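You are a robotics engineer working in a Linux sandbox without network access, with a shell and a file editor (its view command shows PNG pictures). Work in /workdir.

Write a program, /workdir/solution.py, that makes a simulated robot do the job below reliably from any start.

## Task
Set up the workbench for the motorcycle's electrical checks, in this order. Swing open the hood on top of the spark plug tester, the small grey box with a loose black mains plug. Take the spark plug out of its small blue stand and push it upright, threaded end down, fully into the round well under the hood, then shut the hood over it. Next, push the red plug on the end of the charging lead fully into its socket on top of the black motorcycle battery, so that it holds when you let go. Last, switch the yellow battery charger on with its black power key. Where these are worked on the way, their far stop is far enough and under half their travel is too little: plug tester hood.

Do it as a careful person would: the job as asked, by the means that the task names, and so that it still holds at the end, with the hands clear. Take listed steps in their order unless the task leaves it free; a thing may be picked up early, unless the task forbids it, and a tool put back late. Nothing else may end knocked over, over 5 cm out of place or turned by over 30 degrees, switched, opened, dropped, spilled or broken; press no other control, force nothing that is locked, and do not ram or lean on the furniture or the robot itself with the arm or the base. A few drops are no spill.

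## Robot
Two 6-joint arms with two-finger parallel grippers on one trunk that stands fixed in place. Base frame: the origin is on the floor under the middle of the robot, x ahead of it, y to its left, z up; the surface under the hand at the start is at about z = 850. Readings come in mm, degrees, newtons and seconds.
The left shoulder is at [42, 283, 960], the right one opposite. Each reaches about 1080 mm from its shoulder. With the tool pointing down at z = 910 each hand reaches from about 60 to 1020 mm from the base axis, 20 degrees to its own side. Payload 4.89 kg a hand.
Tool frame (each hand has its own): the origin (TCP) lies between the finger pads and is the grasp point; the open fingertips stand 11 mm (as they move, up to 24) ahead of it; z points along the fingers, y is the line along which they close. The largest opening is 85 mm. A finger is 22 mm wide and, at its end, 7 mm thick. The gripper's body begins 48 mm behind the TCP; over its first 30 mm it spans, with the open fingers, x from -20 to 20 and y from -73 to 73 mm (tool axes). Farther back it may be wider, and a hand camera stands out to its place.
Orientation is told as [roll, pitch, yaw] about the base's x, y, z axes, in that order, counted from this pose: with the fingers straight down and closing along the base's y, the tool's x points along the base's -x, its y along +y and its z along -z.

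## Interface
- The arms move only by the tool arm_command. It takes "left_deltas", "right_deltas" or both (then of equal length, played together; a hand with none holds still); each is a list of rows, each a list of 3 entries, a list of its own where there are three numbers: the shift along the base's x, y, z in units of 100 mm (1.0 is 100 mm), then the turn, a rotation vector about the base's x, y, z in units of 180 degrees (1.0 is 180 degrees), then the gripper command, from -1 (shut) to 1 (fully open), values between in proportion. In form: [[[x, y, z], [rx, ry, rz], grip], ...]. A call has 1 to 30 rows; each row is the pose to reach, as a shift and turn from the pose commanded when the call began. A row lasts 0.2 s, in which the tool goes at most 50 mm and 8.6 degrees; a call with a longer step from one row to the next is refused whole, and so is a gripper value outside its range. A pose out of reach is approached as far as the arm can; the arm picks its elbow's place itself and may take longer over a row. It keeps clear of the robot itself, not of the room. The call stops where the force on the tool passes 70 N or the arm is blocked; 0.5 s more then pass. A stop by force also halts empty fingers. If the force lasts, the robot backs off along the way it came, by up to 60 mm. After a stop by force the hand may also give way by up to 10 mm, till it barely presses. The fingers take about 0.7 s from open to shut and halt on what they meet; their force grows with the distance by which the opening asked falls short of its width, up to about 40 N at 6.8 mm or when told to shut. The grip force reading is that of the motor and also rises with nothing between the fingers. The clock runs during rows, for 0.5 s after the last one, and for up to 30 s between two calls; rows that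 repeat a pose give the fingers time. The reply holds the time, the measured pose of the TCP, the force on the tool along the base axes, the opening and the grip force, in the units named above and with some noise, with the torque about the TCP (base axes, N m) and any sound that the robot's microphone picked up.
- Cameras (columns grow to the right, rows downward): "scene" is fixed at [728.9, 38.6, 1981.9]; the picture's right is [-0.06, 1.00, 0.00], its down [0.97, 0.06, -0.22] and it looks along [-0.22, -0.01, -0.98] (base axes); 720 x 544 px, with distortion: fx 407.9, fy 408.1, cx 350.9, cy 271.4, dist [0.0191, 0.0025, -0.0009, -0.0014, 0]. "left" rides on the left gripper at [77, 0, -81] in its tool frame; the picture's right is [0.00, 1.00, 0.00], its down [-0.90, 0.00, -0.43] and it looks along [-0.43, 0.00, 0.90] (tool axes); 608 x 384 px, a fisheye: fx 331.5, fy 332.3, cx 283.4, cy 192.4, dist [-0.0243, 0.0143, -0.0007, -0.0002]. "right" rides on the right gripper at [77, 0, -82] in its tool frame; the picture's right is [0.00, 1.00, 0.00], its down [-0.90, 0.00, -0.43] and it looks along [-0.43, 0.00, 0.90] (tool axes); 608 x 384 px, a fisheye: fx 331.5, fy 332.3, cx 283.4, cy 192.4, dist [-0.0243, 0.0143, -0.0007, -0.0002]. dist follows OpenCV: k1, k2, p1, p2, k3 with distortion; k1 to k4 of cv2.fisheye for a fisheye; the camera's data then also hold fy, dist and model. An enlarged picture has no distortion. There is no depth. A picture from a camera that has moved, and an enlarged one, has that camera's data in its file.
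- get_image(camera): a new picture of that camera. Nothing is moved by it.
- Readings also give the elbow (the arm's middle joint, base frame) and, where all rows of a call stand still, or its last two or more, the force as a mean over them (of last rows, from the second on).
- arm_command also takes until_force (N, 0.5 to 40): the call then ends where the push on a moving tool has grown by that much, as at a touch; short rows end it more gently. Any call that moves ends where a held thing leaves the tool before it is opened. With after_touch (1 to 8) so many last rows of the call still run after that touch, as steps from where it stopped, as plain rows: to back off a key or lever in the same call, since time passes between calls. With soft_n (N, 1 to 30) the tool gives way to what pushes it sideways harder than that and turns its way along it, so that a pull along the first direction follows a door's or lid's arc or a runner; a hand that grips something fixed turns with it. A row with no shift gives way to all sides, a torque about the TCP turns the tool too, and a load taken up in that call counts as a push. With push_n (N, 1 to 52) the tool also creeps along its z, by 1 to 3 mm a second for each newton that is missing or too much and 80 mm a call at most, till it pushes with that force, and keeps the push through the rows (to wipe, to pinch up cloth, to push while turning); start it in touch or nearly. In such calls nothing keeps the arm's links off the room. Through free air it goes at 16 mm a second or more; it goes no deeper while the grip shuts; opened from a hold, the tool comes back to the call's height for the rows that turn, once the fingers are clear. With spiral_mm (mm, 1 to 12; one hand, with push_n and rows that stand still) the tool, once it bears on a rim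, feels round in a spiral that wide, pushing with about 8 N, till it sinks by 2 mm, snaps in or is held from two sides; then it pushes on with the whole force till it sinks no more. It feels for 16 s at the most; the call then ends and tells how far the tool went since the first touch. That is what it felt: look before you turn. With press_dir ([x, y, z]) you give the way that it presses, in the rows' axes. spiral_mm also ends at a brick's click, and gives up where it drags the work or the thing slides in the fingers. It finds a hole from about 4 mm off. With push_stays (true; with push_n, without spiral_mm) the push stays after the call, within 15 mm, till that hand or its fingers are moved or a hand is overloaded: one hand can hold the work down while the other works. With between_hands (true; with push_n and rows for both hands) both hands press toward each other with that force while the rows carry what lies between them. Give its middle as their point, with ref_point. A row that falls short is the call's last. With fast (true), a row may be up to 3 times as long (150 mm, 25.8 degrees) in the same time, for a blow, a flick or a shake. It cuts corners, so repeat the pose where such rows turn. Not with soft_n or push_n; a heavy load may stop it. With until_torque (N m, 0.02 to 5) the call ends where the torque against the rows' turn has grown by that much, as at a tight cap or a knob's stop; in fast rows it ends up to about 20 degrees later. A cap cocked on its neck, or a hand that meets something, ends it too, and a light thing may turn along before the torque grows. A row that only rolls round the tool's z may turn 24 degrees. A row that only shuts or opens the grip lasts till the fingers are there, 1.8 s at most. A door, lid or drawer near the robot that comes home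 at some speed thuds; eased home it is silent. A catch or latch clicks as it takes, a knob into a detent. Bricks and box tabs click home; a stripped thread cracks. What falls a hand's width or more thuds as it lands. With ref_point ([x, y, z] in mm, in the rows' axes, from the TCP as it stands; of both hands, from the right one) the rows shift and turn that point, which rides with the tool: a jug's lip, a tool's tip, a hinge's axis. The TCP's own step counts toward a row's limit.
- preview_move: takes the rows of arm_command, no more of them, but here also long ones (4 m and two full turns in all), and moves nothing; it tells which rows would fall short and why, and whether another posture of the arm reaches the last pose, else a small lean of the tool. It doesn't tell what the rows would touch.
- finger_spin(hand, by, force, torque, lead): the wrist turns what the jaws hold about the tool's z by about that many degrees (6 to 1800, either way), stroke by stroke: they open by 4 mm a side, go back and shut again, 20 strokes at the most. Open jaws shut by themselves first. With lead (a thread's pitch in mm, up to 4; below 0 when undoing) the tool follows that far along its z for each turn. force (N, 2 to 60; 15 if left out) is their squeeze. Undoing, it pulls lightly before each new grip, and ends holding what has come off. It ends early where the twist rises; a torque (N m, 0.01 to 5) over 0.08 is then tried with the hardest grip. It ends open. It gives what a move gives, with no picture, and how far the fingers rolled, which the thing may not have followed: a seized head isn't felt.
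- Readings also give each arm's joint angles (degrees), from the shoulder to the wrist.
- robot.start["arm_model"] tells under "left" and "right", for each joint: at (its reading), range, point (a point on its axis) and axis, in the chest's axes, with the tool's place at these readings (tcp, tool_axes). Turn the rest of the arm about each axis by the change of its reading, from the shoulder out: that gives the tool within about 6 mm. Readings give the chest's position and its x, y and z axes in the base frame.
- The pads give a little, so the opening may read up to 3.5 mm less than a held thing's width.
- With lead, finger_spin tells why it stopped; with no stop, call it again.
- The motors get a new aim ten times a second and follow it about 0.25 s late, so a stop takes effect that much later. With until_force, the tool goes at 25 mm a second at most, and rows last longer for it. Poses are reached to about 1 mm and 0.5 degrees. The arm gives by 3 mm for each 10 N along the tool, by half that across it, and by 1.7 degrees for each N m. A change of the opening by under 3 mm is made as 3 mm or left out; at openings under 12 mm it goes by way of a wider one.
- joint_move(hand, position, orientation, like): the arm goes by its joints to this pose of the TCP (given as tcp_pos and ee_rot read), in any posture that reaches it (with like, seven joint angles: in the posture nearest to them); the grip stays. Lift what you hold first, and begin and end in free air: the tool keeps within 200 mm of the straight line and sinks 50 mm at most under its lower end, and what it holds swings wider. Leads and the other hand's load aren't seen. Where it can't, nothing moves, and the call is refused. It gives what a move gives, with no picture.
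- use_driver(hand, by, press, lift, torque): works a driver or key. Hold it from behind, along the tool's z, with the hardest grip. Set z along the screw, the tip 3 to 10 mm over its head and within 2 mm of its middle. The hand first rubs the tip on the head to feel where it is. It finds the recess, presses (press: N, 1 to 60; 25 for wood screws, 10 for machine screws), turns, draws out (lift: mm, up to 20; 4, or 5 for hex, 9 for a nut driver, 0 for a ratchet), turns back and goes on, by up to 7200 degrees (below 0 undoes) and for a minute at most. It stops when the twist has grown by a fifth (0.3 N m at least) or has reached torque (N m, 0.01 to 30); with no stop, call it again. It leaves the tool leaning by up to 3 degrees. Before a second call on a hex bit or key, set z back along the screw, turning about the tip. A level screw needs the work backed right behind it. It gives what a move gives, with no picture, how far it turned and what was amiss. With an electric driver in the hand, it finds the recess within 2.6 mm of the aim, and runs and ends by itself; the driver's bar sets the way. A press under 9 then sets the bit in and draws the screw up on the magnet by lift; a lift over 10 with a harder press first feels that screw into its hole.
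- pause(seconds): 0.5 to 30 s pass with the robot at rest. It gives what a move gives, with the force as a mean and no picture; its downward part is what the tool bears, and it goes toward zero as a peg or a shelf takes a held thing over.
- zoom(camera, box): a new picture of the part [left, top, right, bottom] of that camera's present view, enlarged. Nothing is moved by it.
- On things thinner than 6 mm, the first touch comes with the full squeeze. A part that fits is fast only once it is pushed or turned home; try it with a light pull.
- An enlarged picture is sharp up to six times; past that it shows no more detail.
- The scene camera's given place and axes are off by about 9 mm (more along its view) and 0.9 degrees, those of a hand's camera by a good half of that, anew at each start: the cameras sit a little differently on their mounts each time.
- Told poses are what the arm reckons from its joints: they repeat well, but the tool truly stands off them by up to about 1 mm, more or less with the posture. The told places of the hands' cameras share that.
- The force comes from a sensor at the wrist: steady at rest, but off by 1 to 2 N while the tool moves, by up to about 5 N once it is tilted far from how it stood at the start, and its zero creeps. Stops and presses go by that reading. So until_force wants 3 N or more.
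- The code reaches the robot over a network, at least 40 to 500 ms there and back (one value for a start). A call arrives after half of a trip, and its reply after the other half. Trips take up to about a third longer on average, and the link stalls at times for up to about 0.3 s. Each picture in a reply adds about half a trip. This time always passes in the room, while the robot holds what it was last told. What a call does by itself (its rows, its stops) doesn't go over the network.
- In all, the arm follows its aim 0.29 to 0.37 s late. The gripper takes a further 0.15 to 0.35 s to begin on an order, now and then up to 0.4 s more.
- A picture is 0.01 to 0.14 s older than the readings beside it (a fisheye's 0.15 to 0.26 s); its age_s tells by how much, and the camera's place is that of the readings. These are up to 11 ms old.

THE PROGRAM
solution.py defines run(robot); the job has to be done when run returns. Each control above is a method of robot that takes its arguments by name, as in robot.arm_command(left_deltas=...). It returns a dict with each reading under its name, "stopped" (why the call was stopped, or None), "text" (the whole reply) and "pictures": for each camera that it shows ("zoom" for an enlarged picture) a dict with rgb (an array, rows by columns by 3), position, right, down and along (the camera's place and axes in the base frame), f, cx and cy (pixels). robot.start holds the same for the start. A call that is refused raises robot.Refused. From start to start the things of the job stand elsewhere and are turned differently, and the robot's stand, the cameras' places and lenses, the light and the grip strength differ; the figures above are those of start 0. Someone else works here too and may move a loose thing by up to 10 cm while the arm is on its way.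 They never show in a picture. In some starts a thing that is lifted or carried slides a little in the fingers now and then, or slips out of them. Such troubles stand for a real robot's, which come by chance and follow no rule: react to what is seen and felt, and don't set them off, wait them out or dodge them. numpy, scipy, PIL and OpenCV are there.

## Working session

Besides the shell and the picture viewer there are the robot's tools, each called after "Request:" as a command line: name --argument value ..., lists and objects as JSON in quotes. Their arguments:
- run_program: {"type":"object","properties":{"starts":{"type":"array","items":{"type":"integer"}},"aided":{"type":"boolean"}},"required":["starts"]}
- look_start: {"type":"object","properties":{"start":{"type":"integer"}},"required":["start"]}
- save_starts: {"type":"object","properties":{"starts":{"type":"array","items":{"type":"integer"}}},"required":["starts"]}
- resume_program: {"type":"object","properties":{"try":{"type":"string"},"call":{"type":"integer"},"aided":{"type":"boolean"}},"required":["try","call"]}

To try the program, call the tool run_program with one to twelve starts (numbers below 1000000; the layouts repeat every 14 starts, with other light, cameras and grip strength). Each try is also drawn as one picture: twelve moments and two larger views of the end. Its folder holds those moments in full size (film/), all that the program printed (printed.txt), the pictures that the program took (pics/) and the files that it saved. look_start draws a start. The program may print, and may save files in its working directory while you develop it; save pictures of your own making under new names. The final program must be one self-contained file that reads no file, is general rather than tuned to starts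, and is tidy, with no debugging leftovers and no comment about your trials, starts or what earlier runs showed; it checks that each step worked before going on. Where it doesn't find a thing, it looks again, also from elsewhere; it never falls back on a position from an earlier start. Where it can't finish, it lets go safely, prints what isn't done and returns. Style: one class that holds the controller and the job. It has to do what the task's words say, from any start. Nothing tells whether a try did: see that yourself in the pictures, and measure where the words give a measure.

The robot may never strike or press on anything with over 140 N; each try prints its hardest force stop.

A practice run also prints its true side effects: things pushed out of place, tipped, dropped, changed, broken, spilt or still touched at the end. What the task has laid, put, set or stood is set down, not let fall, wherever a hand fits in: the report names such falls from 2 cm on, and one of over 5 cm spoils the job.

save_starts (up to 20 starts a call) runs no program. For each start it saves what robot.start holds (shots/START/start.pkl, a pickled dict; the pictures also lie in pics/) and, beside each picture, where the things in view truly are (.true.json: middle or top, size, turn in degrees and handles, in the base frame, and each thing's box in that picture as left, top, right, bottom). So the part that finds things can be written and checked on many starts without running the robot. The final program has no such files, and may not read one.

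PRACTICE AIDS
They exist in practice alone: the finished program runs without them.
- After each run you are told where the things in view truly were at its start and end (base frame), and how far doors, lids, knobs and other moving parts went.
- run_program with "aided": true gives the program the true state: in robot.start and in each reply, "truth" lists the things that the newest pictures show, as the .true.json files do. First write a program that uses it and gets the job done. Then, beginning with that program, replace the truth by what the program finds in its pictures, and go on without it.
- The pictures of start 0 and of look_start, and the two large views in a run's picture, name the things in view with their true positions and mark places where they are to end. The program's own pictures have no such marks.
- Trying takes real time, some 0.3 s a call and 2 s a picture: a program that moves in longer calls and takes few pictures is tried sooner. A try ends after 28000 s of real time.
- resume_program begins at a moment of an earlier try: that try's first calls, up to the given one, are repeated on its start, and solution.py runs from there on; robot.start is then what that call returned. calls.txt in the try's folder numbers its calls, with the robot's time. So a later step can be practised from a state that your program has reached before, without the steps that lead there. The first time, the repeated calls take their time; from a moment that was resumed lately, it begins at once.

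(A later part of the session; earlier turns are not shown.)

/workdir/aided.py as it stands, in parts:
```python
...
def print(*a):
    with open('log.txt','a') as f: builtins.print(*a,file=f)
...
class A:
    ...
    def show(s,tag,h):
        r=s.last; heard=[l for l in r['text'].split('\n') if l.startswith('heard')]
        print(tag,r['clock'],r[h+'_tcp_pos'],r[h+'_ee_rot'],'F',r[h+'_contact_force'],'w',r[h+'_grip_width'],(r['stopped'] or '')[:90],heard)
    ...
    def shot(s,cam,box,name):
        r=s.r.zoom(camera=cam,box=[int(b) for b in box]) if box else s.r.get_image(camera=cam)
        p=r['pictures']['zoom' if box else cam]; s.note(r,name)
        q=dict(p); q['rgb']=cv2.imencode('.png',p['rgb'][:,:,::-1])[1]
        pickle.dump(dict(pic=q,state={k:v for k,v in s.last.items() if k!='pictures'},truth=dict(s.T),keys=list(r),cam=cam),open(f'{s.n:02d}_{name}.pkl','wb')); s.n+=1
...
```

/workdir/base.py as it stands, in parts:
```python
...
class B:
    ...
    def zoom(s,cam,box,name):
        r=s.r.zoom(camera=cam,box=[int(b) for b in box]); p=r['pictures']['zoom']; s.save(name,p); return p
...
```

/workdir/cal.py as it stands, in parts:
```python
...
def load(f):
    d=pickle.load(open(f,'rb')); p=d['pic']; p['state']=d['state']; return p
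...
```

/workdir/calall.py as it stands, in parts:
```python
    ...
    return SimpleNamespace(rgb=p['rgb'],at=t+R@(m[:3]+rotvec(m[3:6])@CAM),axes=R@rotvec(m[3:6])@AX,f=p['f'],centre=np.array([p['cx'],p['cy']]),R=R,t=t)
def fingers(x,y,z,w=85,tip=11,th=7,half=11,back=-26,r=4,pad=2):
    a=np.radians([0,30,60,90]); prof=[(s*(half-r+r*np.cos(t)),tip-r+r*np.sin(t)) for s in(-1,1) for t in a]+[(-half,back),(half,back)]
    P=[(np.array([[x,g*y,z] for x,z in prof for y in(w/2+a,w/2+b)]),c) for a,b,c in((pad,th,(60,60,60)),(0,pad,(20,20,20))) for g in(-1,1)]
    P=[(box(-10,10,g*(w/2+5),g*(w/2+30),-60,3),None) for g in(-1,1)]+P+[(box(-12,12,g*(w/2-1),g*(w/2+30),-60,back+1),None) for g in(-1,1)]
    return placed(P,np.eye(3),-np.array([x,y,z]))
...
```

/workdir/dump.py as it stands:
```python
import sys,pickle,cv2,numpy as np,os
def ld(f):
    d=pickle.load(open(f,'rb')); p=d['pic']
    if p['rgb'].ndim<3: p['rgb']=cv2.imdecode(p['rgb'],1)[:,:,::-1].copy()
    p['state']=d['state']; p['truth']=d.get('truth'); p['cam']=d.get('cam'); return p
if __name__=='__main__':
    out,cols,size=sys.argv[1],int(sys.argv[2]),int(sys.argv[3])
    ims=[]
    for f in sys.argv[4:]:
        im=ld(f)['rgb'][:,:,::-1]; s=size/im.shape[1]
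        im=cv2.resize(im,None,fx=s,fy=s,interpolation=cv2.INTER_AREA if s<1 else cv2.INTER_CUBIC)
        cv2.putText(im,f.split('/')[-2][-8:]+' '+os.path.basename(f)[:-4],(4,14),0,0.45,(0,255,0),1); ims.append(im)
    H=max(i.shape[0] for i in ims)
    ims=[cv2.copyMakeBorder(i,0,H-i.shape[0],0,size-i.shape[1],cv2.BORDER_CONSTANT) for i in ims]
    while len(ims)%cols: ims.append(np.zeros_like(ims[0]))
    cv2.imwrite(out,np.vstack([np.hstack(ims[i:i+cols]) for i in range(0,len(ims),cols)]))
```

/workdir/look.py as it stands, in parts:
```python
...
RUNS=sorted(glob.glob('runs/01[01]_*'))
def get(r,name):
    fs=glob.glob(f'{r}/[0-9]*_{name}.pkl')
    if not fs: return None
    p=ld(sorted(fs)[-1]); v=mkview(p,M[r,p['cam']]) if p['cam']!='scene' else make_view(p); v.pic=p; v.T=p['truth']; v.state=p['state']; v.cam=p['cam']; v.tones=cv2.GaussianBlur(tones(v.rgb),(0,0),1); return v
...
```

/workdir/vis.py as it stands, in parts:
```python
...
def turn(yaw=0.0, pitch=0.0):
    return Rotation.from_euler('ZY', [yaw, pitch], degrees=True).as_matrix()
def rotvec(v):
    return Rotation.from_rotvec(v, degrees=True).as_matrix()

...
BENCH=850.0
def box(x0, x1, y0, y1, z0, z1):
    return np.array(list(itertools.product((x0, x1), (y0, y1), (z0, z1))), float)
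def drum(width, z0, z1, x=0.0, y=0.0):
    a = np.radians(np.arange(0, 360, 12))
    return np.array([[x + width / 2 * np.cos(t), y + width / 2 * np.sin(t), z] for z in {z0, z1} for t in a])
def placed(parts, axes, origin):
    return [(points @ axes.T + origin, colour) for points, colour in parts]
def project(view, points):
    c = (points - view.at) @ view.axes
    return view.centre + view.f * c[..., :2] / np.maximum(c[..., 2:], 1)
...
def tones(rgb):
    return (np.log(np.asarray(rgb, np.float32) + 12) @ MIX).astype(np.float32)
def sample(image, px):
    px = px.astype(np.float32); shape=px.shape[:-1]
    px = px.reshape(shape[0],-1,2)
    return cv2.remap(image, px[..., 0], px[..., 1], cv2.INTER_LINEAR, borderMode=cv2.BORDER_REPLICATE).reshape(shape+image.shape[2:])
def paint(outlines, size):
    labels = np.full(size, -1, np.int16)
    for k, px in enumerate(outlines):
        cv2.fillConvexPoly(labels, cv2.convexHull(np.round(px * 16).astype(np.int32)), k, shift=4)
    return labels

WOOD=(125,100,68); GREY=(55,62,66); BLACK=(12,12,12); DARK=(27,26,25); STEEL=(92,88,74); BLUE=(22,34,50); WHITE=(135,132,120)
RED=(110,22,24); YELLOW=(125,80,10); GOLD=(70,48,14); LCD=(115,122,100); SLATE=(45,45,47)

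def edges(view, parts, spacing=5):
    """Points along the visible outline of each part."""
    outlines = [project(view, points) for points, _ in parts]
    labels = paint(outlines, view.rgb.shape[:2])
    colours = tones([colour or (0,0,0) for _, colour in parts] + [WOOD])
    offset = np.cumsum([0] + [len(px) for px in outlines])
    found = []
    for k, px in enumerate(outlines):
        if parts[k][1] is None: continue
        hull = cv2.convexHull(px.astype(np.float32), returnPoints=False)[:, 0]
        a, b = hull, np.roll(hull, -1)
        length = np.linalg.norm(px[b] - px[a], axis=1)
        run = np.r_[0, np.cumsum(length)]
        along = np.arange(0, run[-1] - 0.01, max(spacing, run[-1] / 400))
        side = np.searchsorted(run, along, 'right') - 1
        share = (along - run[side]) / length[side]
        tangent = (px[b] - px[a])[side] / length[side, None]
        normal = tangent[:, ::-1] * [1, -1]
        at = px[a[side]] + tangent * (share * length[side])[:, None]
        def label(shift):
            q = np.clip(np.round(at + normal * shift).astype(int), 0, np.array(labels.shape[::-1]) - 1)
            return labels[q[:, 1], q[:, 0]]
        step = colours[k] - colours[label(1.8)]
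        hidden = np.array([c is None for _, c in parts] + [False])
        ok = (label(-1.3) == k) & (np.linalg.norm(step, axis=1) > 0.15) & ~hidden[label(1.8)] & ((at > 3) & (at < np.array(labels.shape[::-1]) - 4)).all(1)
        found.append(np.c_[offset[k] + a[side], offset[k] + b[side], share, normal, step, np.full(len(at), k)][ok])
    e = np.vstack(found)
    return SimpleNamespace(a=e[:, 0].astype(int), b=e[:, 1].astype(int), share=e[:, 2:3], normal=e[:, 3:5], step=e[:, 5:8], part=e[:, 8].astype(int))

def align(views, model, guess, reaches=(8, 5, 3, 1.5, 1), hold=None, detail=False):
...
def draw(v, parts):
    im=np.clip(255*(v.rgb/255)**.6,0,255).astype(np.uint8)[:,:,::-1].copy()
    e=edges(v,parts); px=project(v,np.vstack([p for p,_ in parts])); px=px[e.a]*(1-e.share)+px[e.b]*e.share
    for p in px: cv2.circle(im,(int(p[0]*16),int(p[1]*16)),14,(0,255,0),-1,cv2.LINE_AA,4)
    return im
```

```bash
cd /workdir; sed -i 's/tip=11,th=7,half=11/tip=10.9,th=7,half=10.55/' calall.py; python calall.py | tail -1
python - <<'E'
s=open('/workdir/vis.py').read()
a=s.index("WOOD=(125"); b=s.index("def edges")
s=s[:a]+"""WOOD=(130,115,92); GREY=(62,68,70); BLACK=(3,5,3); DARK=(22,21,20); STEEL=(72,70,58); BLUE=(33,44,57); WHITE=(140,136,126)
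RED=(90,25,22); YELLOW=(120,88,20); GOLD=(60,44,12); LCD=(103,120,104); SLATE=(48,47,46)
def block(x0,x1,y0,y1,z0,z1,c):
    return np.vstack([box(x0+c,x1-c,y0+c,y1-c,z0,z1),box(x0,x1,y0+c,y1-c,z0,z1-c),box(x0+c,x1-c,y0,y1,z0,z1-c)])

"""+s[b:]
s=s.replace("for z in {z0, z1} for t","for z in (z0, z1) for t")
open('/workdir/vis.py','w').write(s)
E
cat > t7.py <<'E'
from look import *
import inspect
def fitdims(model,names,guess,free,reaches=(3,2,1,1,.6),show=None):
    d={k:p.default for k,p in inspect.signature(model).parameters.items() if p.default is not inspect._empty}; X=[];Q=[]
    for r in RUNS:
        V=[v for n in names if (v:=get(r,n))]
        if len(V)<len(names): continue
        g=guess(V[0]); n=len(g); f=lambda *x:model(*x[:n],**dict(zip(free,x[n:])))
        x,q,dd=align(V,f,list(g)+[d[k] for k in free],reaches,detail=True); X.append(x-np.r_[g,np.zeros(len(free))]); Q.append(q)
    X=np.array(X); print(model.__name__,len(X),'q',np.array(Q)); print('  pose',np.median(X,0)[:n],X.std(0)[:n]); print('  ',', '.join(f'{k}={m:.1f}({s:.1f})' for k,m,s in zip(free,np.median(X,0)[n:],X.std(0)[n:]))); print('  ',dd)
    return [cv2.resize(draw(v,f(*x)),(500,500),interpolation=cv2.INTER_AREA) for v in V]
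def tester(x,y,yaw,x0=-112,x1=38,w=70,H=60.5,c=2,d0=-105.5,d1=-80,e0=-15,e1=55,ring=34,rz=77,hole=17,hz=77):
    P=[(block(x0,x1,-w,w,0,H,c),GREY),(box(d0,d1,e0,e1,H,H),BLACK),(drum(23,H,H+1,-90,-49),DARK),(drum(ring,rz-1,rz),STEEL),(drum(hole,hz,hz),DARK)]
    return placed(P,turn(yaw),[x,y,850])
def hood(x,y,yaw,h0=-63.5,h1=35.5,hw=31.5,hz=164,t0=-82,tw=15):
    return tester(x,y,yaw)[:3]+placed([(box(h0,h1,-hw,hw,61,hz),None),(box(t0,h0,-tw,tw,hz-3,hz),DARK),(box(h0,h1,-hw,hw,hz-3,hz),DARK)],turn(yaw),[x,y,850])
def spark(x,y,z,a,b,th=14,z1=18,col=19.5,z2=35,cer=11.5,z3=70,ter=6.4,z4=82):
    P=[(drum(th,0,z1),DARK),(drum(col,z1,z2),STEEL),(drum(cer,z2,z3),WHITE),(drum(ter,z3,z4),STEEL)]
    return placed(P,rotvec([a,b,0]),[x,y,z])
def stand(x,y,yaw,px=22,py=45,pz=4,cup=30,cz=23,d=22.5,hole=17.5,**k):
    P=[(box(-px,px,-py,py,0,pz),BLUE)]+[(drum(w,z0,cz,0,g*d),c) for g in(-1,1) for w,z0,c in((cup,pz,BLUE),(hole,cz,(7,11,19)))]
    return placed(P+spark(0,d,5,0,0,**k)[1:],turn(yaw),[x,y,850])
def standing(x,y,yaw,px=22,py=45,pz=4,cup=30,cz=23,d=22.5,hole=17.5,col=19.5,z2=35,cer=11.5,z3=70,ter=6.4,z4=82): return stand(x,y,yaw,px,py,pz,cup,cz,d,hole,col=col,z2=z2,cer=cer,z3=z3,ter=ter,z4=z4)
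def battery(x,y,yaw,a=76,b=44.5,H=127,lid=10,a2=74,b2=42.5,rim=34,rz=137,g1=17.4,g2=13.2,g3=5,gz=129):
    P=[(box(-a2,a2,-b2,b2,0,H-lid),SLATE),(block(-a,a,-b,b,H-lid,H,1),SLATE),(drum(rim,H,rz),DARK),(drum(g1,gz,gz),GOLD),(drum(g2,gz,gz),DARK),(drum(g3,gz,gz),GOLD)]
    return placed(P,turn(yaw),[x,y,850])
def red(x,y,w=24,H=30,c=1):
    return placed([(np.vstack([drum(w,0,H-c),drum(w-2*c,H,H)]),RED)],np.eye(3),[x,y,850])
def charger(x,y,yaw,a=60,b=80,H=72,c=4,pa=53,pb=72.5,pz=73,l0=6,l1=40,lb=42.5,sx=-24,sy=23):
    P=[(block(-a,a,-b,b,0,H,c),YELLOW),(box(-pa,pa,-pb,pb,pz,pz),DARK),(box(l0,l1,-lb,lb,pz,pz),LCD),(box(sx-10,sx+10,sy-6,sy+6,pz,84),WHITE)]
    return placed(P,turn(yaw),[x,y,850])
if __name__=='__main__':
    W=lambda v:[*v.T['plug tester well']['top'][:2],0]; C=lambda v,n:v.T[n]['centre'][:2]
    ims=[]
    ims+=fitdims(tester,['tester_open','well','cal_left3'],W,'x0 x1 w H d0 d1 e0 e1 ring hole hz'.split())[:1]
    ims+=fitdims(hood,['hood0','pre0'],W,'h0 h1 hw hz t0 tw'.split())
    ims+=fitdims(standing,['stand','cal_left0','cal_left1','cal_left4','stand_near'],lambda v:[*C(v,'spark plug stand'),0],'px py cz d hole col z2 cer z3 ter z4'.split())[:1]
    ims+=fitdims(battery,['battery','far'],lambda v:[*C(v,'motorcycle battery'),v.T['motorcycle battery']['yaw']],'a b H a2 b2 rim rz g1 g2 g3 gz'.split())[:1]
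    ims+=fitdims(red,['red','red_near'],lambda v:C(v,'charging plug'),'w H'.split())[:1]
    ims+=fitdims(charger,['charger','far2'],lambda v:[*C(v,'battery charger'),0],'a b H pa pb pz l0 l1 lb sx sy'.split())[:1]
    ims+=fitdims(spark,['obs2'],lambda v:[*C(v,'spark plug'),v.T['spark plug']['foot_top_z'][0],0,0],'z1 col'.split())[:1]
    cv2.imwrite('tmp/a.png',np.vstack([np.hstack(ims[:4]),np.hstack(ims[4:])]))
E
python t7.py
```

```text
{2: (8, 1.0, -0.03), 3: (8, 0.57, -0.01), 4: (60, 1.0, -0.04), 5: (59, 1.0, -0.05)} [ 0.22  0.07  0.03  0.01 -0.03 -0.   -0.08] [0.75 0.49 1.51 0.08 0.06 0.04 0.14]
tester 12 q [0.89 0.89 0.89 0.87 0.85 0.86 0.91 0.76 0.86 0.89 0.8  0.91]
  pose [0.21 0.01 0.11] [0.46 0.54 0.15]
   x0=-110.8(0.3), x1=38.3(0.8), w=68.9(0.3), H=59.9(1.3), d0=-105.7(0.3), d1=-80.4(0.2), e0=-14.8(0.2), e1=54.5(0.4), ring=33.9(0.0), hole=16.8(0.0), hz=76.7(0.1)
   {0: (369, 0.88, 0.02), 1: (131, 1.0, -0.02), 2: (34, 0.65, -0.58), 3: (230, 0.89, 0.01), 4: (113, 1.0, 0.0)}
hood 12 q [0.48 0.51 0.53 0.53 0.55 0.47 0.52 0.61 0.47 0.47 0.64 0.53]
  pose [ 0.05 -0.05  0.07] [0.47 0.4  0.14]
   h0=-63.4(0.3), h1=35.5(0.5), hw=31.6(0.1), hz=163.6(0.7), t0=-82.0(0.0), tw=15.0(0.0)
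   {0: (253, 0.14, -1.02), 1: (81, 1.0, -0.26), 2: (31, 0.71, -0.63), 5: (177, 0.85, 0.0)}
standing 12 q [0.89 0.91 0.89 0.87 0.86 0.88 0.89 0.85 0.87 0.9  0.88 0.88]
  pose [0.1  0.18 0.01] [0.33 0.56 0.16]
   px=21.4(0.1), py=44.5(0.2), cz=20.6(0.2), d=22.4(0.1), hole=17.5(0.1), col=18.7(0.1), z2=35.2(0.2), cer=11.4(0.1), z3=68.8(0.2), ter=5.1(0.2), z4=81.6(0.2)
   {0: (535, 1.0, -0.0), 1: (34, 0.97, 0.03), 2: (139, 0.94, 0.0), 3: (3, 0.67, 0.36), 5: (152, 0.79, -0.03), 6: (174, 0.72, 0.02), 7: (92, 0.6, -0.02)}
battery 12 q [0.95 0.88 0.94 0.9  0.87 0.94 0.92 0.9  0.93 0.92 0.93 0.93]
  pose [ 0.1  -0.17  0.2 ] [0.84 0.61 0.35]
   a=75.5(0.4), b=43.8(0.4), H=124.7(1.1), a2=72.8(0.8), b2=43.0(0.8), rim=32.4(0.2), rz=136.8(0.9), g1=18.4(0.2), g2=13.4(0.1), g3=6.1(0.1), gz=127.3(1.0)
   {0: (146, 1.0, 0.01), 1: (262, 0.92, -0.0), 2: (93, 0.86, -0.03), 3: (47, 0.94, 0.01), 4: (35, 0.9, -0.02), 5: (16, 1.0, -0.03)}
red 10 q [1.   0.95 1.   1.   1.   1.   0.94 1.   0.92 0.99]
  pose [0.19 0.19] [0.32 0.59]
   w=23.5(0.2), H=29.1(0.8)
   {0: (194, 0.99, -0.0)}
charger 9 q [0.95 0.83 0.93 0.93 0.93 0.89 0.91 0.91 0.95]
  pose [-2.47 -0.04 -0.06] [2.66 0.77 0.16]
   a=51.9(2.3), b=80.7(0.9), H=66.3(2.2), pa=52.6(0.6), pb=71.9(0.7), pz=74.7(1.6), l0=7.0(0.1), l1=39.8(0.4), lb=42.5(0.4), sx=-19.8(0.4), sy=23.2(0.2)
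   {0: (269, 0.87, -0.06), 1: (300, 1.0, -0.01), 2: (139, 0.99, 0.0), 3: (48, 0.98, -0.06)}
spark 12 q [0.5  0.53 0.46 0.42 0.5  0.62 0.6  0.57 0.47 0.38 0.53 0.53]
  pose [ 0.08  6.17 -1.24 -1.37 -0.42] [0.4  4.05 2.09 5.1  0.48]
   z1=19.3(1.2), col=19.8(0.5)
   {0: (51, 0.87, -0.23), 1: (67, 0.76, 0.01), 2: (86, 0.14, -0.15)}
```

View /workdir/tmp/a.png

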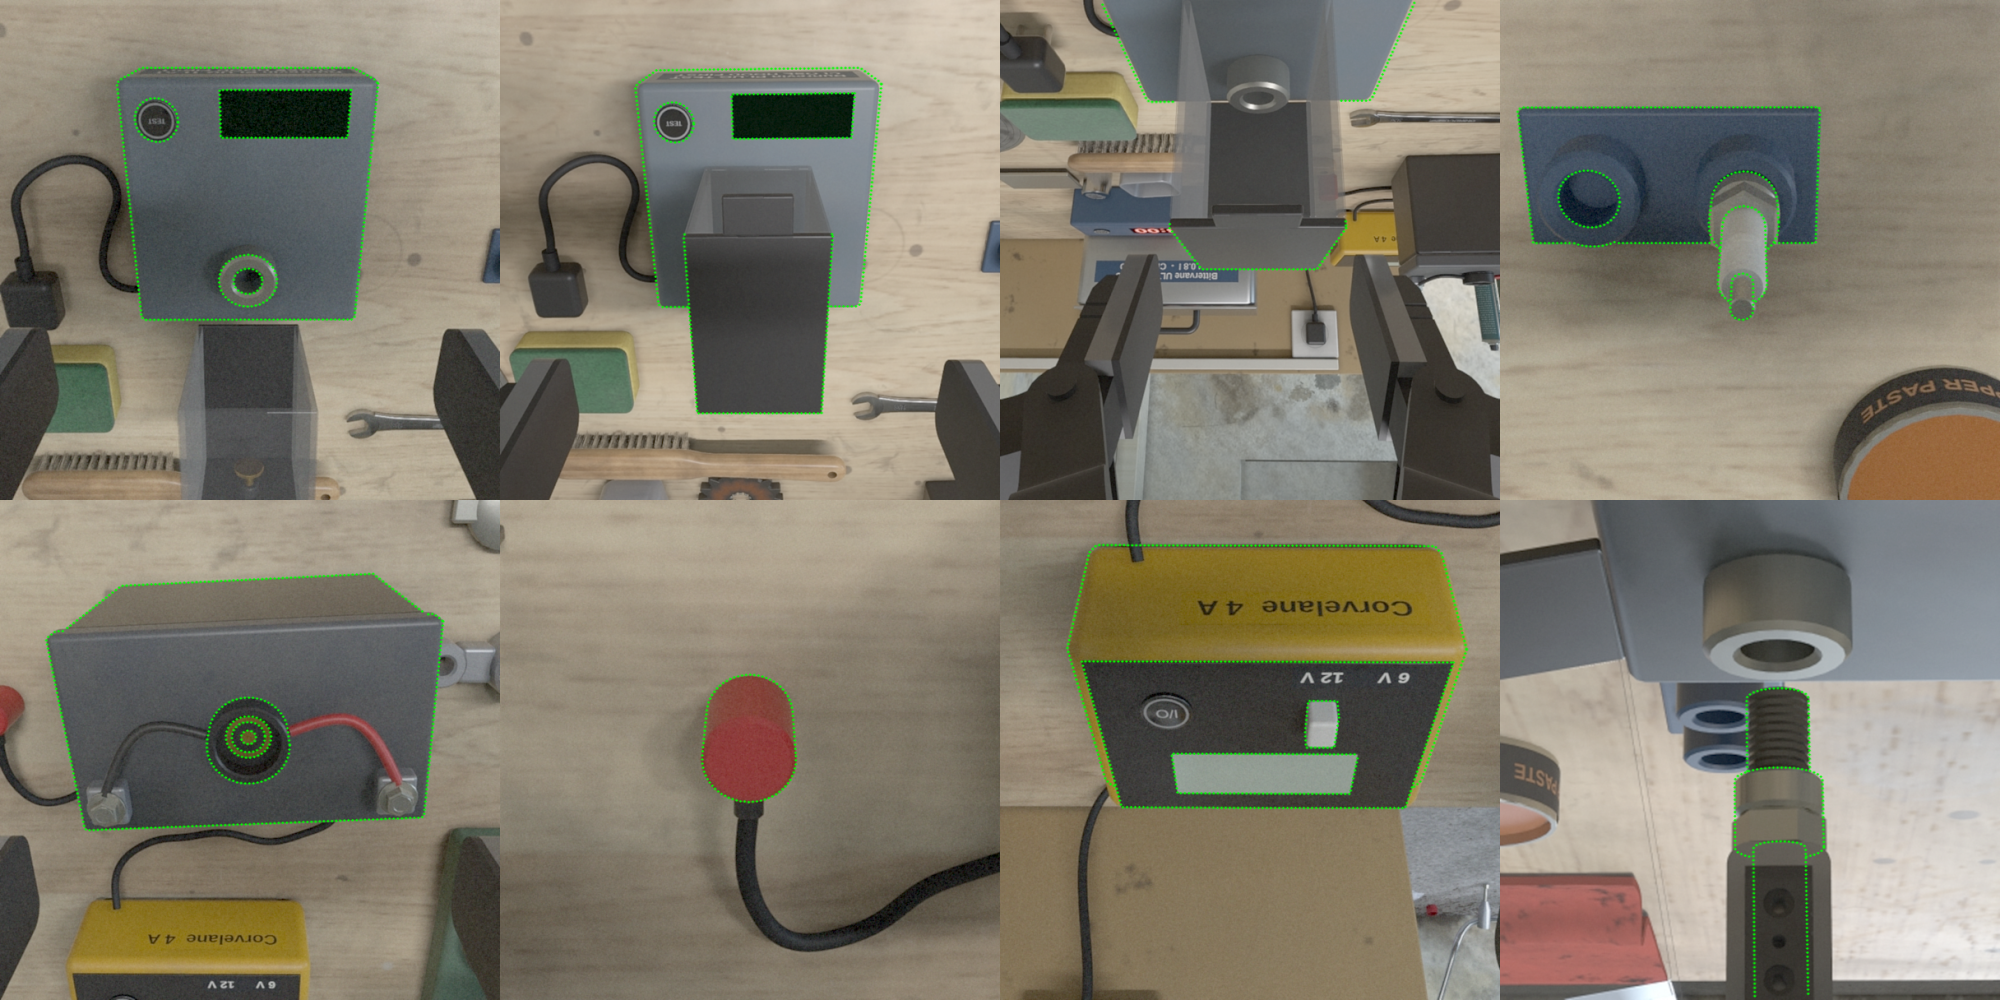

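```bash
cd /workdir; cat >> vis.py <<'E'

def search(view, parts, height, cell, turns, area, count=3):
    """Best places of a thing, seen as from above, on the level `height`."""
    xs, ys = np.arange(area[0], area[1], cell), np.arange(area[2], area[3], cell)
    grid = np.stack([*np.meshgrid(xs, ys, indexing='ij'), np.full((len(xs), len(ys)), BENCH + height)], -1)
    px = project(view, grid)
    seen = ((px > 0) & (px < view.rgb.shape[1::-1])).all(-1)
    if not seen.any(): return []
    blur = 0.5 * cell * view.f / (view.at[2] - BENCH - height)
    flat = sample(cv2.GaussianBlur(view.tones, (0, 0), blur), px)
    flat = (flat - np.median(flat[seen], axis=0)) * seen[..., None]
    colours = tones([colour or WOOD for _, colour in parts] + [WOOD])
    known = np.array([colour is not None for _, colour in parts] + [True])
    half = int(max(np.linalg.norm(p[:, :2], axis=1).max() for p, _ in parts) / cell) + 6
    best, best_turn = np.full(seen.shape, -1.0), np.zeros(seen.shape)
    for yaw in turns:
        labels = paint([(p @ turn(yaw).T)[:, 1::-1] / cell + half for p, _ in parts], (2 * half + 1,) * 2)
        border = cv2.morphologyEx(labels, cv2.MORPH_GRADIENT, cv2.getStructuringElement(cv2.MORPH_ELLIPSE, (9, 9))) > 0
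        weight = np.float32(border & known[labels]); weight /= weight.sum()
        shape = cv2.GaussianBlur(colours[labels], (0, 0), 0.8)
        shape -= np.tensordot(weight, shape, 2)
        common = sum(cv2.filter2D(flat[..., c], -1, weight * shape[..., c]) for c in range(3))
        spread = cv2.filter2D((flat ** 2).sum(-1), -1, weight) - (cv2.filter2D(flat, -1, weight) ** 2).sum(-1)
        score = 2 * common / (spread + (weight * (shape ** 2).sum(-1)).sum()) * seen
        best_turn[score > best] = yaw
        best = np.maximum(best, score)
    peaks = np.argwhere(best == cv2.dilate(best, np.ones((7, 7))))
    peaks = peaks[np.argsort(-best[tuple(peaks.T)])[:count]]
    return [(xs[i], ys[j], best_turn[i, j], best[i, j]) for i, j in peaks]
E
cat > models.py <<'E'
from vis import *
def upright(parts,x,y,yaw): return placed(parts,turn(yaw),[x,y,BENCH])
def tester(x,y,yaw,hood=0):
    body=[(block(-111,38.3,-69,69,0,60,2),GREY),(box(-105.7,-80.4,-14.8,54.5,60,60),BLACK),(drum(22,60,61,-90,-49),DARK),(drum(34,76,77),STEEL),(drum(16.8,76.7,76.7),DARK)]
    lid=[(box(-63.5,35.5,-31.6,31.6,61,163.6),None),(box(-82,-63.5,-15,15,160.6,163.6),None),(box(-63.5,35.5,-31.6,31.6,160.6,163.6),DARK if hood<40 else None)]
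    H=np.array([38,0,62]); return upright(body+placed(lid,turn(0,hood),H-turn(0,hood)@H),x,y,yaw)
def spark(x,y,z,a,b):
    return placed([(drum(14,0,19),DARK),(drum(19.3,19,35),STEEL),(drum(11.4,35,69),WHITE),(drum(5.6,69,81.6),STEEL)],turn(a,b),[x,y,z])
def stand(x,y,yaw):
    return upright([(box(-21.5,21.5,-44.5,44.5,0,4),BLUE)]+[(drum(30,4,22,0,g*22.4),BLUE) for g in(-1,1)],x,y,yaw)
def battery(x,y,yaw):
    return upright([(box(-73,73,-43,43,0,115),SLATE),(block(-75.5,75.5,-43.8,43.8,115,125,1),SLATE),(drum(32.4,125,136.8),DARK),(drum(18.4,127.5,127.5),GOLD),(drum(13.4,127.5,127.5),DARK),(drum(6.1,127.5,127.5),GOLD)],x,y,yaw)
def red(x,y,yaw): return upright([(np.vstack([drum(23.6,0,28.5),drum(21.6,29.5,29.5)]),RED)],x,y,yaw)
def charger(x,y,yaw,a=59,b=79.5,H=72,c=5,pa=52.6,pb=72,pz=73.5,l0=6,l1=39,lb=42.5,sx=-22,sy=23.2):
    return upright([(block(-a,a,-b,b,0,H,c),YELLOW),(box(-pa,pa,-pb,pb,pz,pz),DARK),(box(l0,l1,-lb,lb,pz,pz),LCD),(box(sx-10,sx+10,sy-6,sy+6,pz,84),WHITE)],x,y,yaw)
E
cat > t8.py <<'E'
from look import *
from models import *
import time
def scene(s):
    st=pickle.load(open(f'shots/{s}/start.pkl','rb')); return st
def undist(v):
    p=v.pic; K=np.array([[p['f'],0,p['cx']],[0,p['fy'],p['cy']],[0,0,1]]); K2=K.copy(); K2[1,1]=K[0,0]
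    v.rgb=cv2.undistort(v.rgb,K,np.array(p['dist']),None,K2); v.tones=cv2.GaussianBlur(tones(v.rgb),(0,0),.7); return v
AREA=(200,1100,-600,600)
J={'tester':(tester,60,4,range(0,360,10),'plug tester well'),'stand':(stand,8,3,range(0,180,10),'spark plug stand'),'battery':(battery,125,4,range(0,180,10),'motorcycle battery'),'red':(red,18,3,[0],'charging plug'),'charger':(charger,73,4,range(0,360,10),'battery charger')}
for name,vn in (('tester','scene0'),('tester','cal_right3'),('stand','scene1'),('stand','cal_left3'),('battery','scene1'),('battery','far'),('red','scene1'),('red','far'),('charger','scene1'),('charger','far')):
    m,hgt,cell,turns,tn=J[name]; o=[]; t=time.time()
    for r in RUNS:
        v=get(r,vn)
        if v.cam=='scene': undist(v)
        T=get(r,'far').T[tn]; c=np.array(T.get('centre',T.get('top')))[:2]
        C=search(v,placed(m(0,0,0),np.eye(3),[0,0,-850]),hgt,cell,turns,AREA,5); s=[]
        for x,y,yaw,sc in C:
            g,q=align([v],m,[x,y,yaw],(10,6,3,2,1)); s.append((np.linalg.norm(g[:2]-c)<(45 if v.cam=='scene' else 6),sc,q))
        k=[i for i,a in enumerate(s) if a[0]]; f=[a for a in s if not a[0]]
        o.append((f'#{k[0]} {s[k[0]][1]*100:.0f}/{s[k[0]][2]*100:.0f}' if k else 'none')+(f'({max(a[1] for a in f)*100:.0f}/{max(a[2] for a in f)*100:.0f})' if f else ''))
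    print(name,vn,f'{(time.time()-t)/12:.1f}s',*o)
E
python t8.py
```

```text
tester scene0 0.7s #0 56/55(54/24) #0 76/95(53/70) #0 75/95(56/67) #0 60/73(51/19) #0 74/94(52/67) #1 53/76(54/41) #2 52/77(56/21) none(52/34) #0 64/78(50/33) #0 55/51(52/33) #0 77/87(52/51) #0 60/74(53/18)
tester cal_right3 0.8s none(61/23) #4 49/75(54/16) none(59/22) #4 52/76(56/17) #1 52/78(54/33) none(55/21) none(55/38) none(55/29) none(52/23) none(56/26) #4 52/77(54/29) none(54/29)
stand scene1 0.7s #0 82/100(55/66) #0 93/100(57/65) #0 94/100(60/71) #0 86/100(58/64) #0 94/95(55/64) #0 80/100(70/61) #0 80/100(67/71) #0 85/96(68/55) #0 96/100(55/68) #0 83/100(59/58) #0 92/100(81/60) #0 85/88(56/57)
stand cal_left3 0.7s #0 87/100(55/77) #0 88/100(55/72) #0 87/100(51/60) #0 85/100(51/46) #0 89/98(56/48) #0 87/100(55/75) #0 88/100(51/70) #0 87/100(51/59) #0 88/100(56/73) #0 87/100(52/49) #0 88/100(56/41) #0 86/100(57/79)
battery scene1 0.6s none(54/32) #0 62/82(53/29) #0 64/94(53/40) #0 55/62(53/26) #0 65/93(54/40) #0 66/87(52/30) #3 47/75(55/38) #0 58/83(57/27) #0 69/88(50/29) none(57/52) #0 58/92(47/31) #2 51/71(56/37)
battery far 0.6s #0 71/93(49/22) #0 72/86(54/21) #0 71/90(52/22) #0 70/75(49/27) #0 72/77(57/18) #0 79/95(56/25) #0 72/91(49/20) #0 61/79(53/27) #0 75/89(49/20) #0 72/86(53/19) #0 62/88(53/23) #0 57/90(49/23)
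red scene1 0.1s #0 82/100(50/88) #0 87/100(49/75) #0 87/100(47/75) #0 91/100(53/80) #0 85/100(51/75) #0 87/100(48/88) #0 83/100(47/75) #0 85/100(64/83) #0 86/100(46/80) #0 79/100(47/62) #0 89/100(47/88) #0 91/100(56/77)
red far 0.1s #0 80/100(72/56) #0 76/100(52/29) #0 81/89(68/53) #0 81/79(47/42) #0 78/95(67/58) none(60/57) #0 80/100(68/48) #0 79/89(61/41) #0 79/100(69/49) #0 81/89(68/51) #0 80/89(57/49) #0 81/89(66/52)Traceback (most recent call last):
  File "/workdir/t8.py", line 16, in <module>
    T=get(r,'far').T[tn]; c=np.array(T.get('centre',T.get('top')))[:2]
      ~~~~~~~~~~~~~~^^^^
KeyError: 'battery charger'
```

```bash
cd /workdir; python - <<'E'
s=open('/workdir/vis.py').read()
s=s[:s.index("def search(")]+'''def search(view, parts, cell, turns, area, count=3):
    """Best places of a thing, by its outlines as seen from above."""
    above = SimpleNamespace(at=np.array([0, 0, BENCH + 3000]), axes=np.array([[0, 1, 0], [1, 0, 0], [0, 0, -1]]), f=6000, centre=np.array([300, 300]), rgb=np.zeros((600, 600)))
    e = edges(above, parts, 2 * cell)
    corners = np.vstack([p for p, _ in parts])
    keep = slice(None, None, len(e.a) // 90 + 1)
    points = (corners[e.a] * (1 - e.share) + corners[e.b] * e.share)[keep]
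    normals = np.c_[e.normal[:, ::-1], np.zeros(len(e.a))][keep]
    steps = (e.step / np.linalg.norm(e.step, axis=1, keepdims=True))[keep]
    pad = int(np.linalg.norm(points[:, :2], axis=1).max() / cell) + 1
    xs, ys = (np.arange(a - pad * cell, b + pad * cell, cell) for a, b in (area[:2], area[2:]))
    levels = np.round(points[:, 2] / 5) * 5
    slopes = {}
    for z in set(levels):
        px = project(view, np.stack([*np.meshgrid(xs, ys, indexing='ij'), np.full((len(xs), len(ys)), z)], -1))
        seen = ((px > 0) & (px < view.rgb.shape[1::-1])).all(-1, keepdims=True)
        flat = sample(cv2.GaussianBlur(view.tones, (0, 0), 0.9 * cell * view.f / (view.at[2] - z)), px)
        slope = np.concatenate(np.gradient(flat, axis=(0, 1)), -1)
        slopes[z] = seen * slope / np.sqrt((slope ** 2).sum(-1, keepdims=True) + 0.04 ** 2)
    rows, columns = len(xs) - 2 * pad, len(ys) - 2 * pad
    scores = np.zeros((len(turns), rows, columns), np.float32)
    for score, yaw in zip(scores, turns):
        offsets = np.round(points @ turn(yaw).T / cell).astype(int) + pad
        for (i, j, _), z, normal, step in zip(offsets, levels, normals @ turn(yaw).T, steps):
            score -= slopes[z][i:i + rows, j:j + columns] @ np.outer(normal[:2], step).ravel().astype(np.float32) / len(points)
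    best = scores.max(0)
    peaks = np.argwhere(best == cv2.dilate(best, np.ones((5, 5))))
    peaks = peaks[np.argsort(-best[tuple(peaks.T)])[:count]]
    return [(xs[i + pad], ys[j + pad], turns[scores[:, i, j].argmax()], best[i, j]) for i, j in peaks]
'''
open('/workdir/vis.py','w').write(s)
s=open('/workdir/t8.py').read()
s=s.replace("placed(m(0,0,0),np.eye(3),[0,0,-850]),hgt,cell","m(0,0,0),cell").replace("T=get(r,'far').T[tn]; c=np.array(T.get('centre',T.get('top')))[:2]","T=get(r,'far').T.get(tn); c=np.array(T.get('centre',T.get('top')))[:2] if T else np.array(get(r,'far').T['charger power key']['centre'][:2])+[25,42]")
s=s.replace("60,4,range(0,360,10)","60,5,range(0,360,8)").replace("125,4,range(0,180,10)","125,5,range(0,180,6)").replace("73,4,range(0,360,10)","73,5,range(0,360,8)")
open('/workdir/t8.py','w').write(s)
E
python t8.py
```

```text
tester scene0 0.3s #0 48/55(46/43) #0 80/95(54/70) #0 80/95(52/67) #0 51/74(47/29) #0 79/94(53/67) #0 50/77(49/41) #0 54/78(44/40) none(49/33) #0 70/78(46/27) #0 52/89(46/43) #0 80/87(51/51) #1 49/74(51/66)
tester cal_right3 0.3s none(48/21) #0 48/75(43/30) none(50/30) none(50/22) #0 45/78(43/18) none(47/21) none(49/22) #0 45/75(44/19) #1 45/78(46/22) none(45/18) none(47/19) none(47/27)
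stand scene1 0.3s #0 91/100(65/66) #0 94/100(69/62) #0 95/100(67/71) #0 94/100(58/41) #0 94/95(69/91) #0 92/100(66/61) #0 92/100(64/56) #0 94/96(66/54) #0 96/100(59/51) #0 91/100(63/68) #0 94/100(68/61) #0 94/88(61/63)
stand cal_left3 0.3s #0 96/100(62/44) #0 96/100(55/51) #0 96/100(60/46) #0 95/100(63/54) #0 96/98(62/51) #0 96/100(64/40) #0 96/100(60/53) #0 96/100(60/51) #0 96/100(61/55) #0 96/100(58/38) #0 96/100(63/50) #0 95/100(62/50)
battery scene1 0.3s #3 46/67(49/30) #0 53/82(44/50) #0 55/94(49/52) #0 53/62(49/36) #0 56/93(47/45) #0 62/86(50/42) #0 55/75(47/39) #0 55/83(49/41) #0 55/88(51/36) #2 45/77(48/45) #1 47/92(49/43) #0 54/69(51/44)
battery far 0.3s #0 62/93(50/32) #0 68/86(50/29) #0 63/90(50/31) #0 70/75(48/28) #0 65/77(52/26) #0 70/95(53/21) #0 65/91(45/30) #0 54/79(44/22) #0 63/89(46/23) #0 71/86(50/26) #0 53/88(48/23) #0 53/90(44/20)
red scene1 0.1s #0 92/100(68/75) #0 90/100(69/57) #0 90/100(83/51) #0 94/100(71/73) #0 87/100(75/75) #0 93/100(72/86) #0 94/100(68/88) #0 92/100(71/83) #0 87/100(75/80) #0 93/100(64/75) #0 91/100(72/88) #0 94/100(64/80)
red far 0.1s #0 84/100(79/27) #0 82/100(75/42) #0 85/84(79/53) #0 86/79(77/36) #0 84/95(76/57) none(77/58) #0 84/100(78/45) #0 85/89(75/45) #0 83/100(79/43) #0 85/89(77/53) #0 84/89(76/50) #0 85/95(68/28)
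charger scene1 0.3s #0 71/88(38/40) #0 51/76(27/39) #0 51/87(24/41) #0 55/88(26/23) #0 52/80(31/41) #0 70/74(27/37) #0 70/84(26/21) #0 66/78(34/31) #0 49/86(28/43) #0 70/89(36/43) #0 52/82(30/34) #0 61/91(28/43)
charger far 0.3s #0 41/83(31/32) #0 40/83(31/37) #0 41/83(23/40) #0 41/78(23/39) #0 39/77(23/38) #0 41/78(23/15) #0 41/84(31/33) #0 40/73(31/36) #0 39/83(30/38) #0 40/83(31/33) #0 40/83(31/38) #0 41/84(31/39)
```

```bash
cd /workdir; grep -n "push_n\|spiral" runs/010_start3/calls.txt | cut -c1-200; sed -n 122,128p runs/010_start3/calls.txt | cut -c1-160
cat > ex6.py <<'E'
def run(robot):
    s=A(robot); h='left'; s.w[h]=0
    P=builtins.print
    def brief(r): return {k:v for k,v in r.items() if k not in('pictures','truth','text') and not k.startswith(('left_','right_','chest'))}
    for d in ([0,0,.3],[3,0,1],[-1,-7,2]):
        r=robot.preview_move(left_deltas=[[[0,0,.2],[0,0,0],-1],[d,[0,0,0],-1]]); P(list(r),repr(r['text']))
    r=robot.preview_move(left_deltas=[[[0,0,.2],[0,0,.5],-1],[[0,0,.2],[0,0,.99],-1],[[0,0,.2],[0,0,-.6],-1]]); P(repr(r['text']))
    s.last=robot.pause(seconds=.5); s.show('pause',h)
    s.last=robot.arm_command(left_deltas=[[[0,0,0],[0,0,0],-1]]*12,push_n=30); s.show('push',h)
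    s.last=robot.arm_command(left_deltas=[[[0,0,0],[0,0,0],-1]]*3); s.show('still',h)
    for k in range(14):
        s.last=robot.arm_command(left_deltas=[[[0,0,.015],[0,0,0],-1]]*4); s.show('pull',h)
    r=robot.zoom(camera='scene',box=[200,100,500,420]); p=r['pictures']['zoom']; P({k:v for k,v in p.items() if k!='rgb'},p['rgb'].shape)
    r=robot.zoom(camera='left',box=[400,20,560,120]); p=r['pictures']['zoom']; P({k:v for k,v in p.items() if k!='rgb'},p['rgb'].shape)
E
cat aided.py ex6.py > solution.py
```

```text
122 201.7 s zoom
123 203.0 s arm_command
124 203.2 s zoom
125 205.9 s arm_command
126 217.2 s arm_command
127 217.3 s zoom
128 219.2 s arm_command
```

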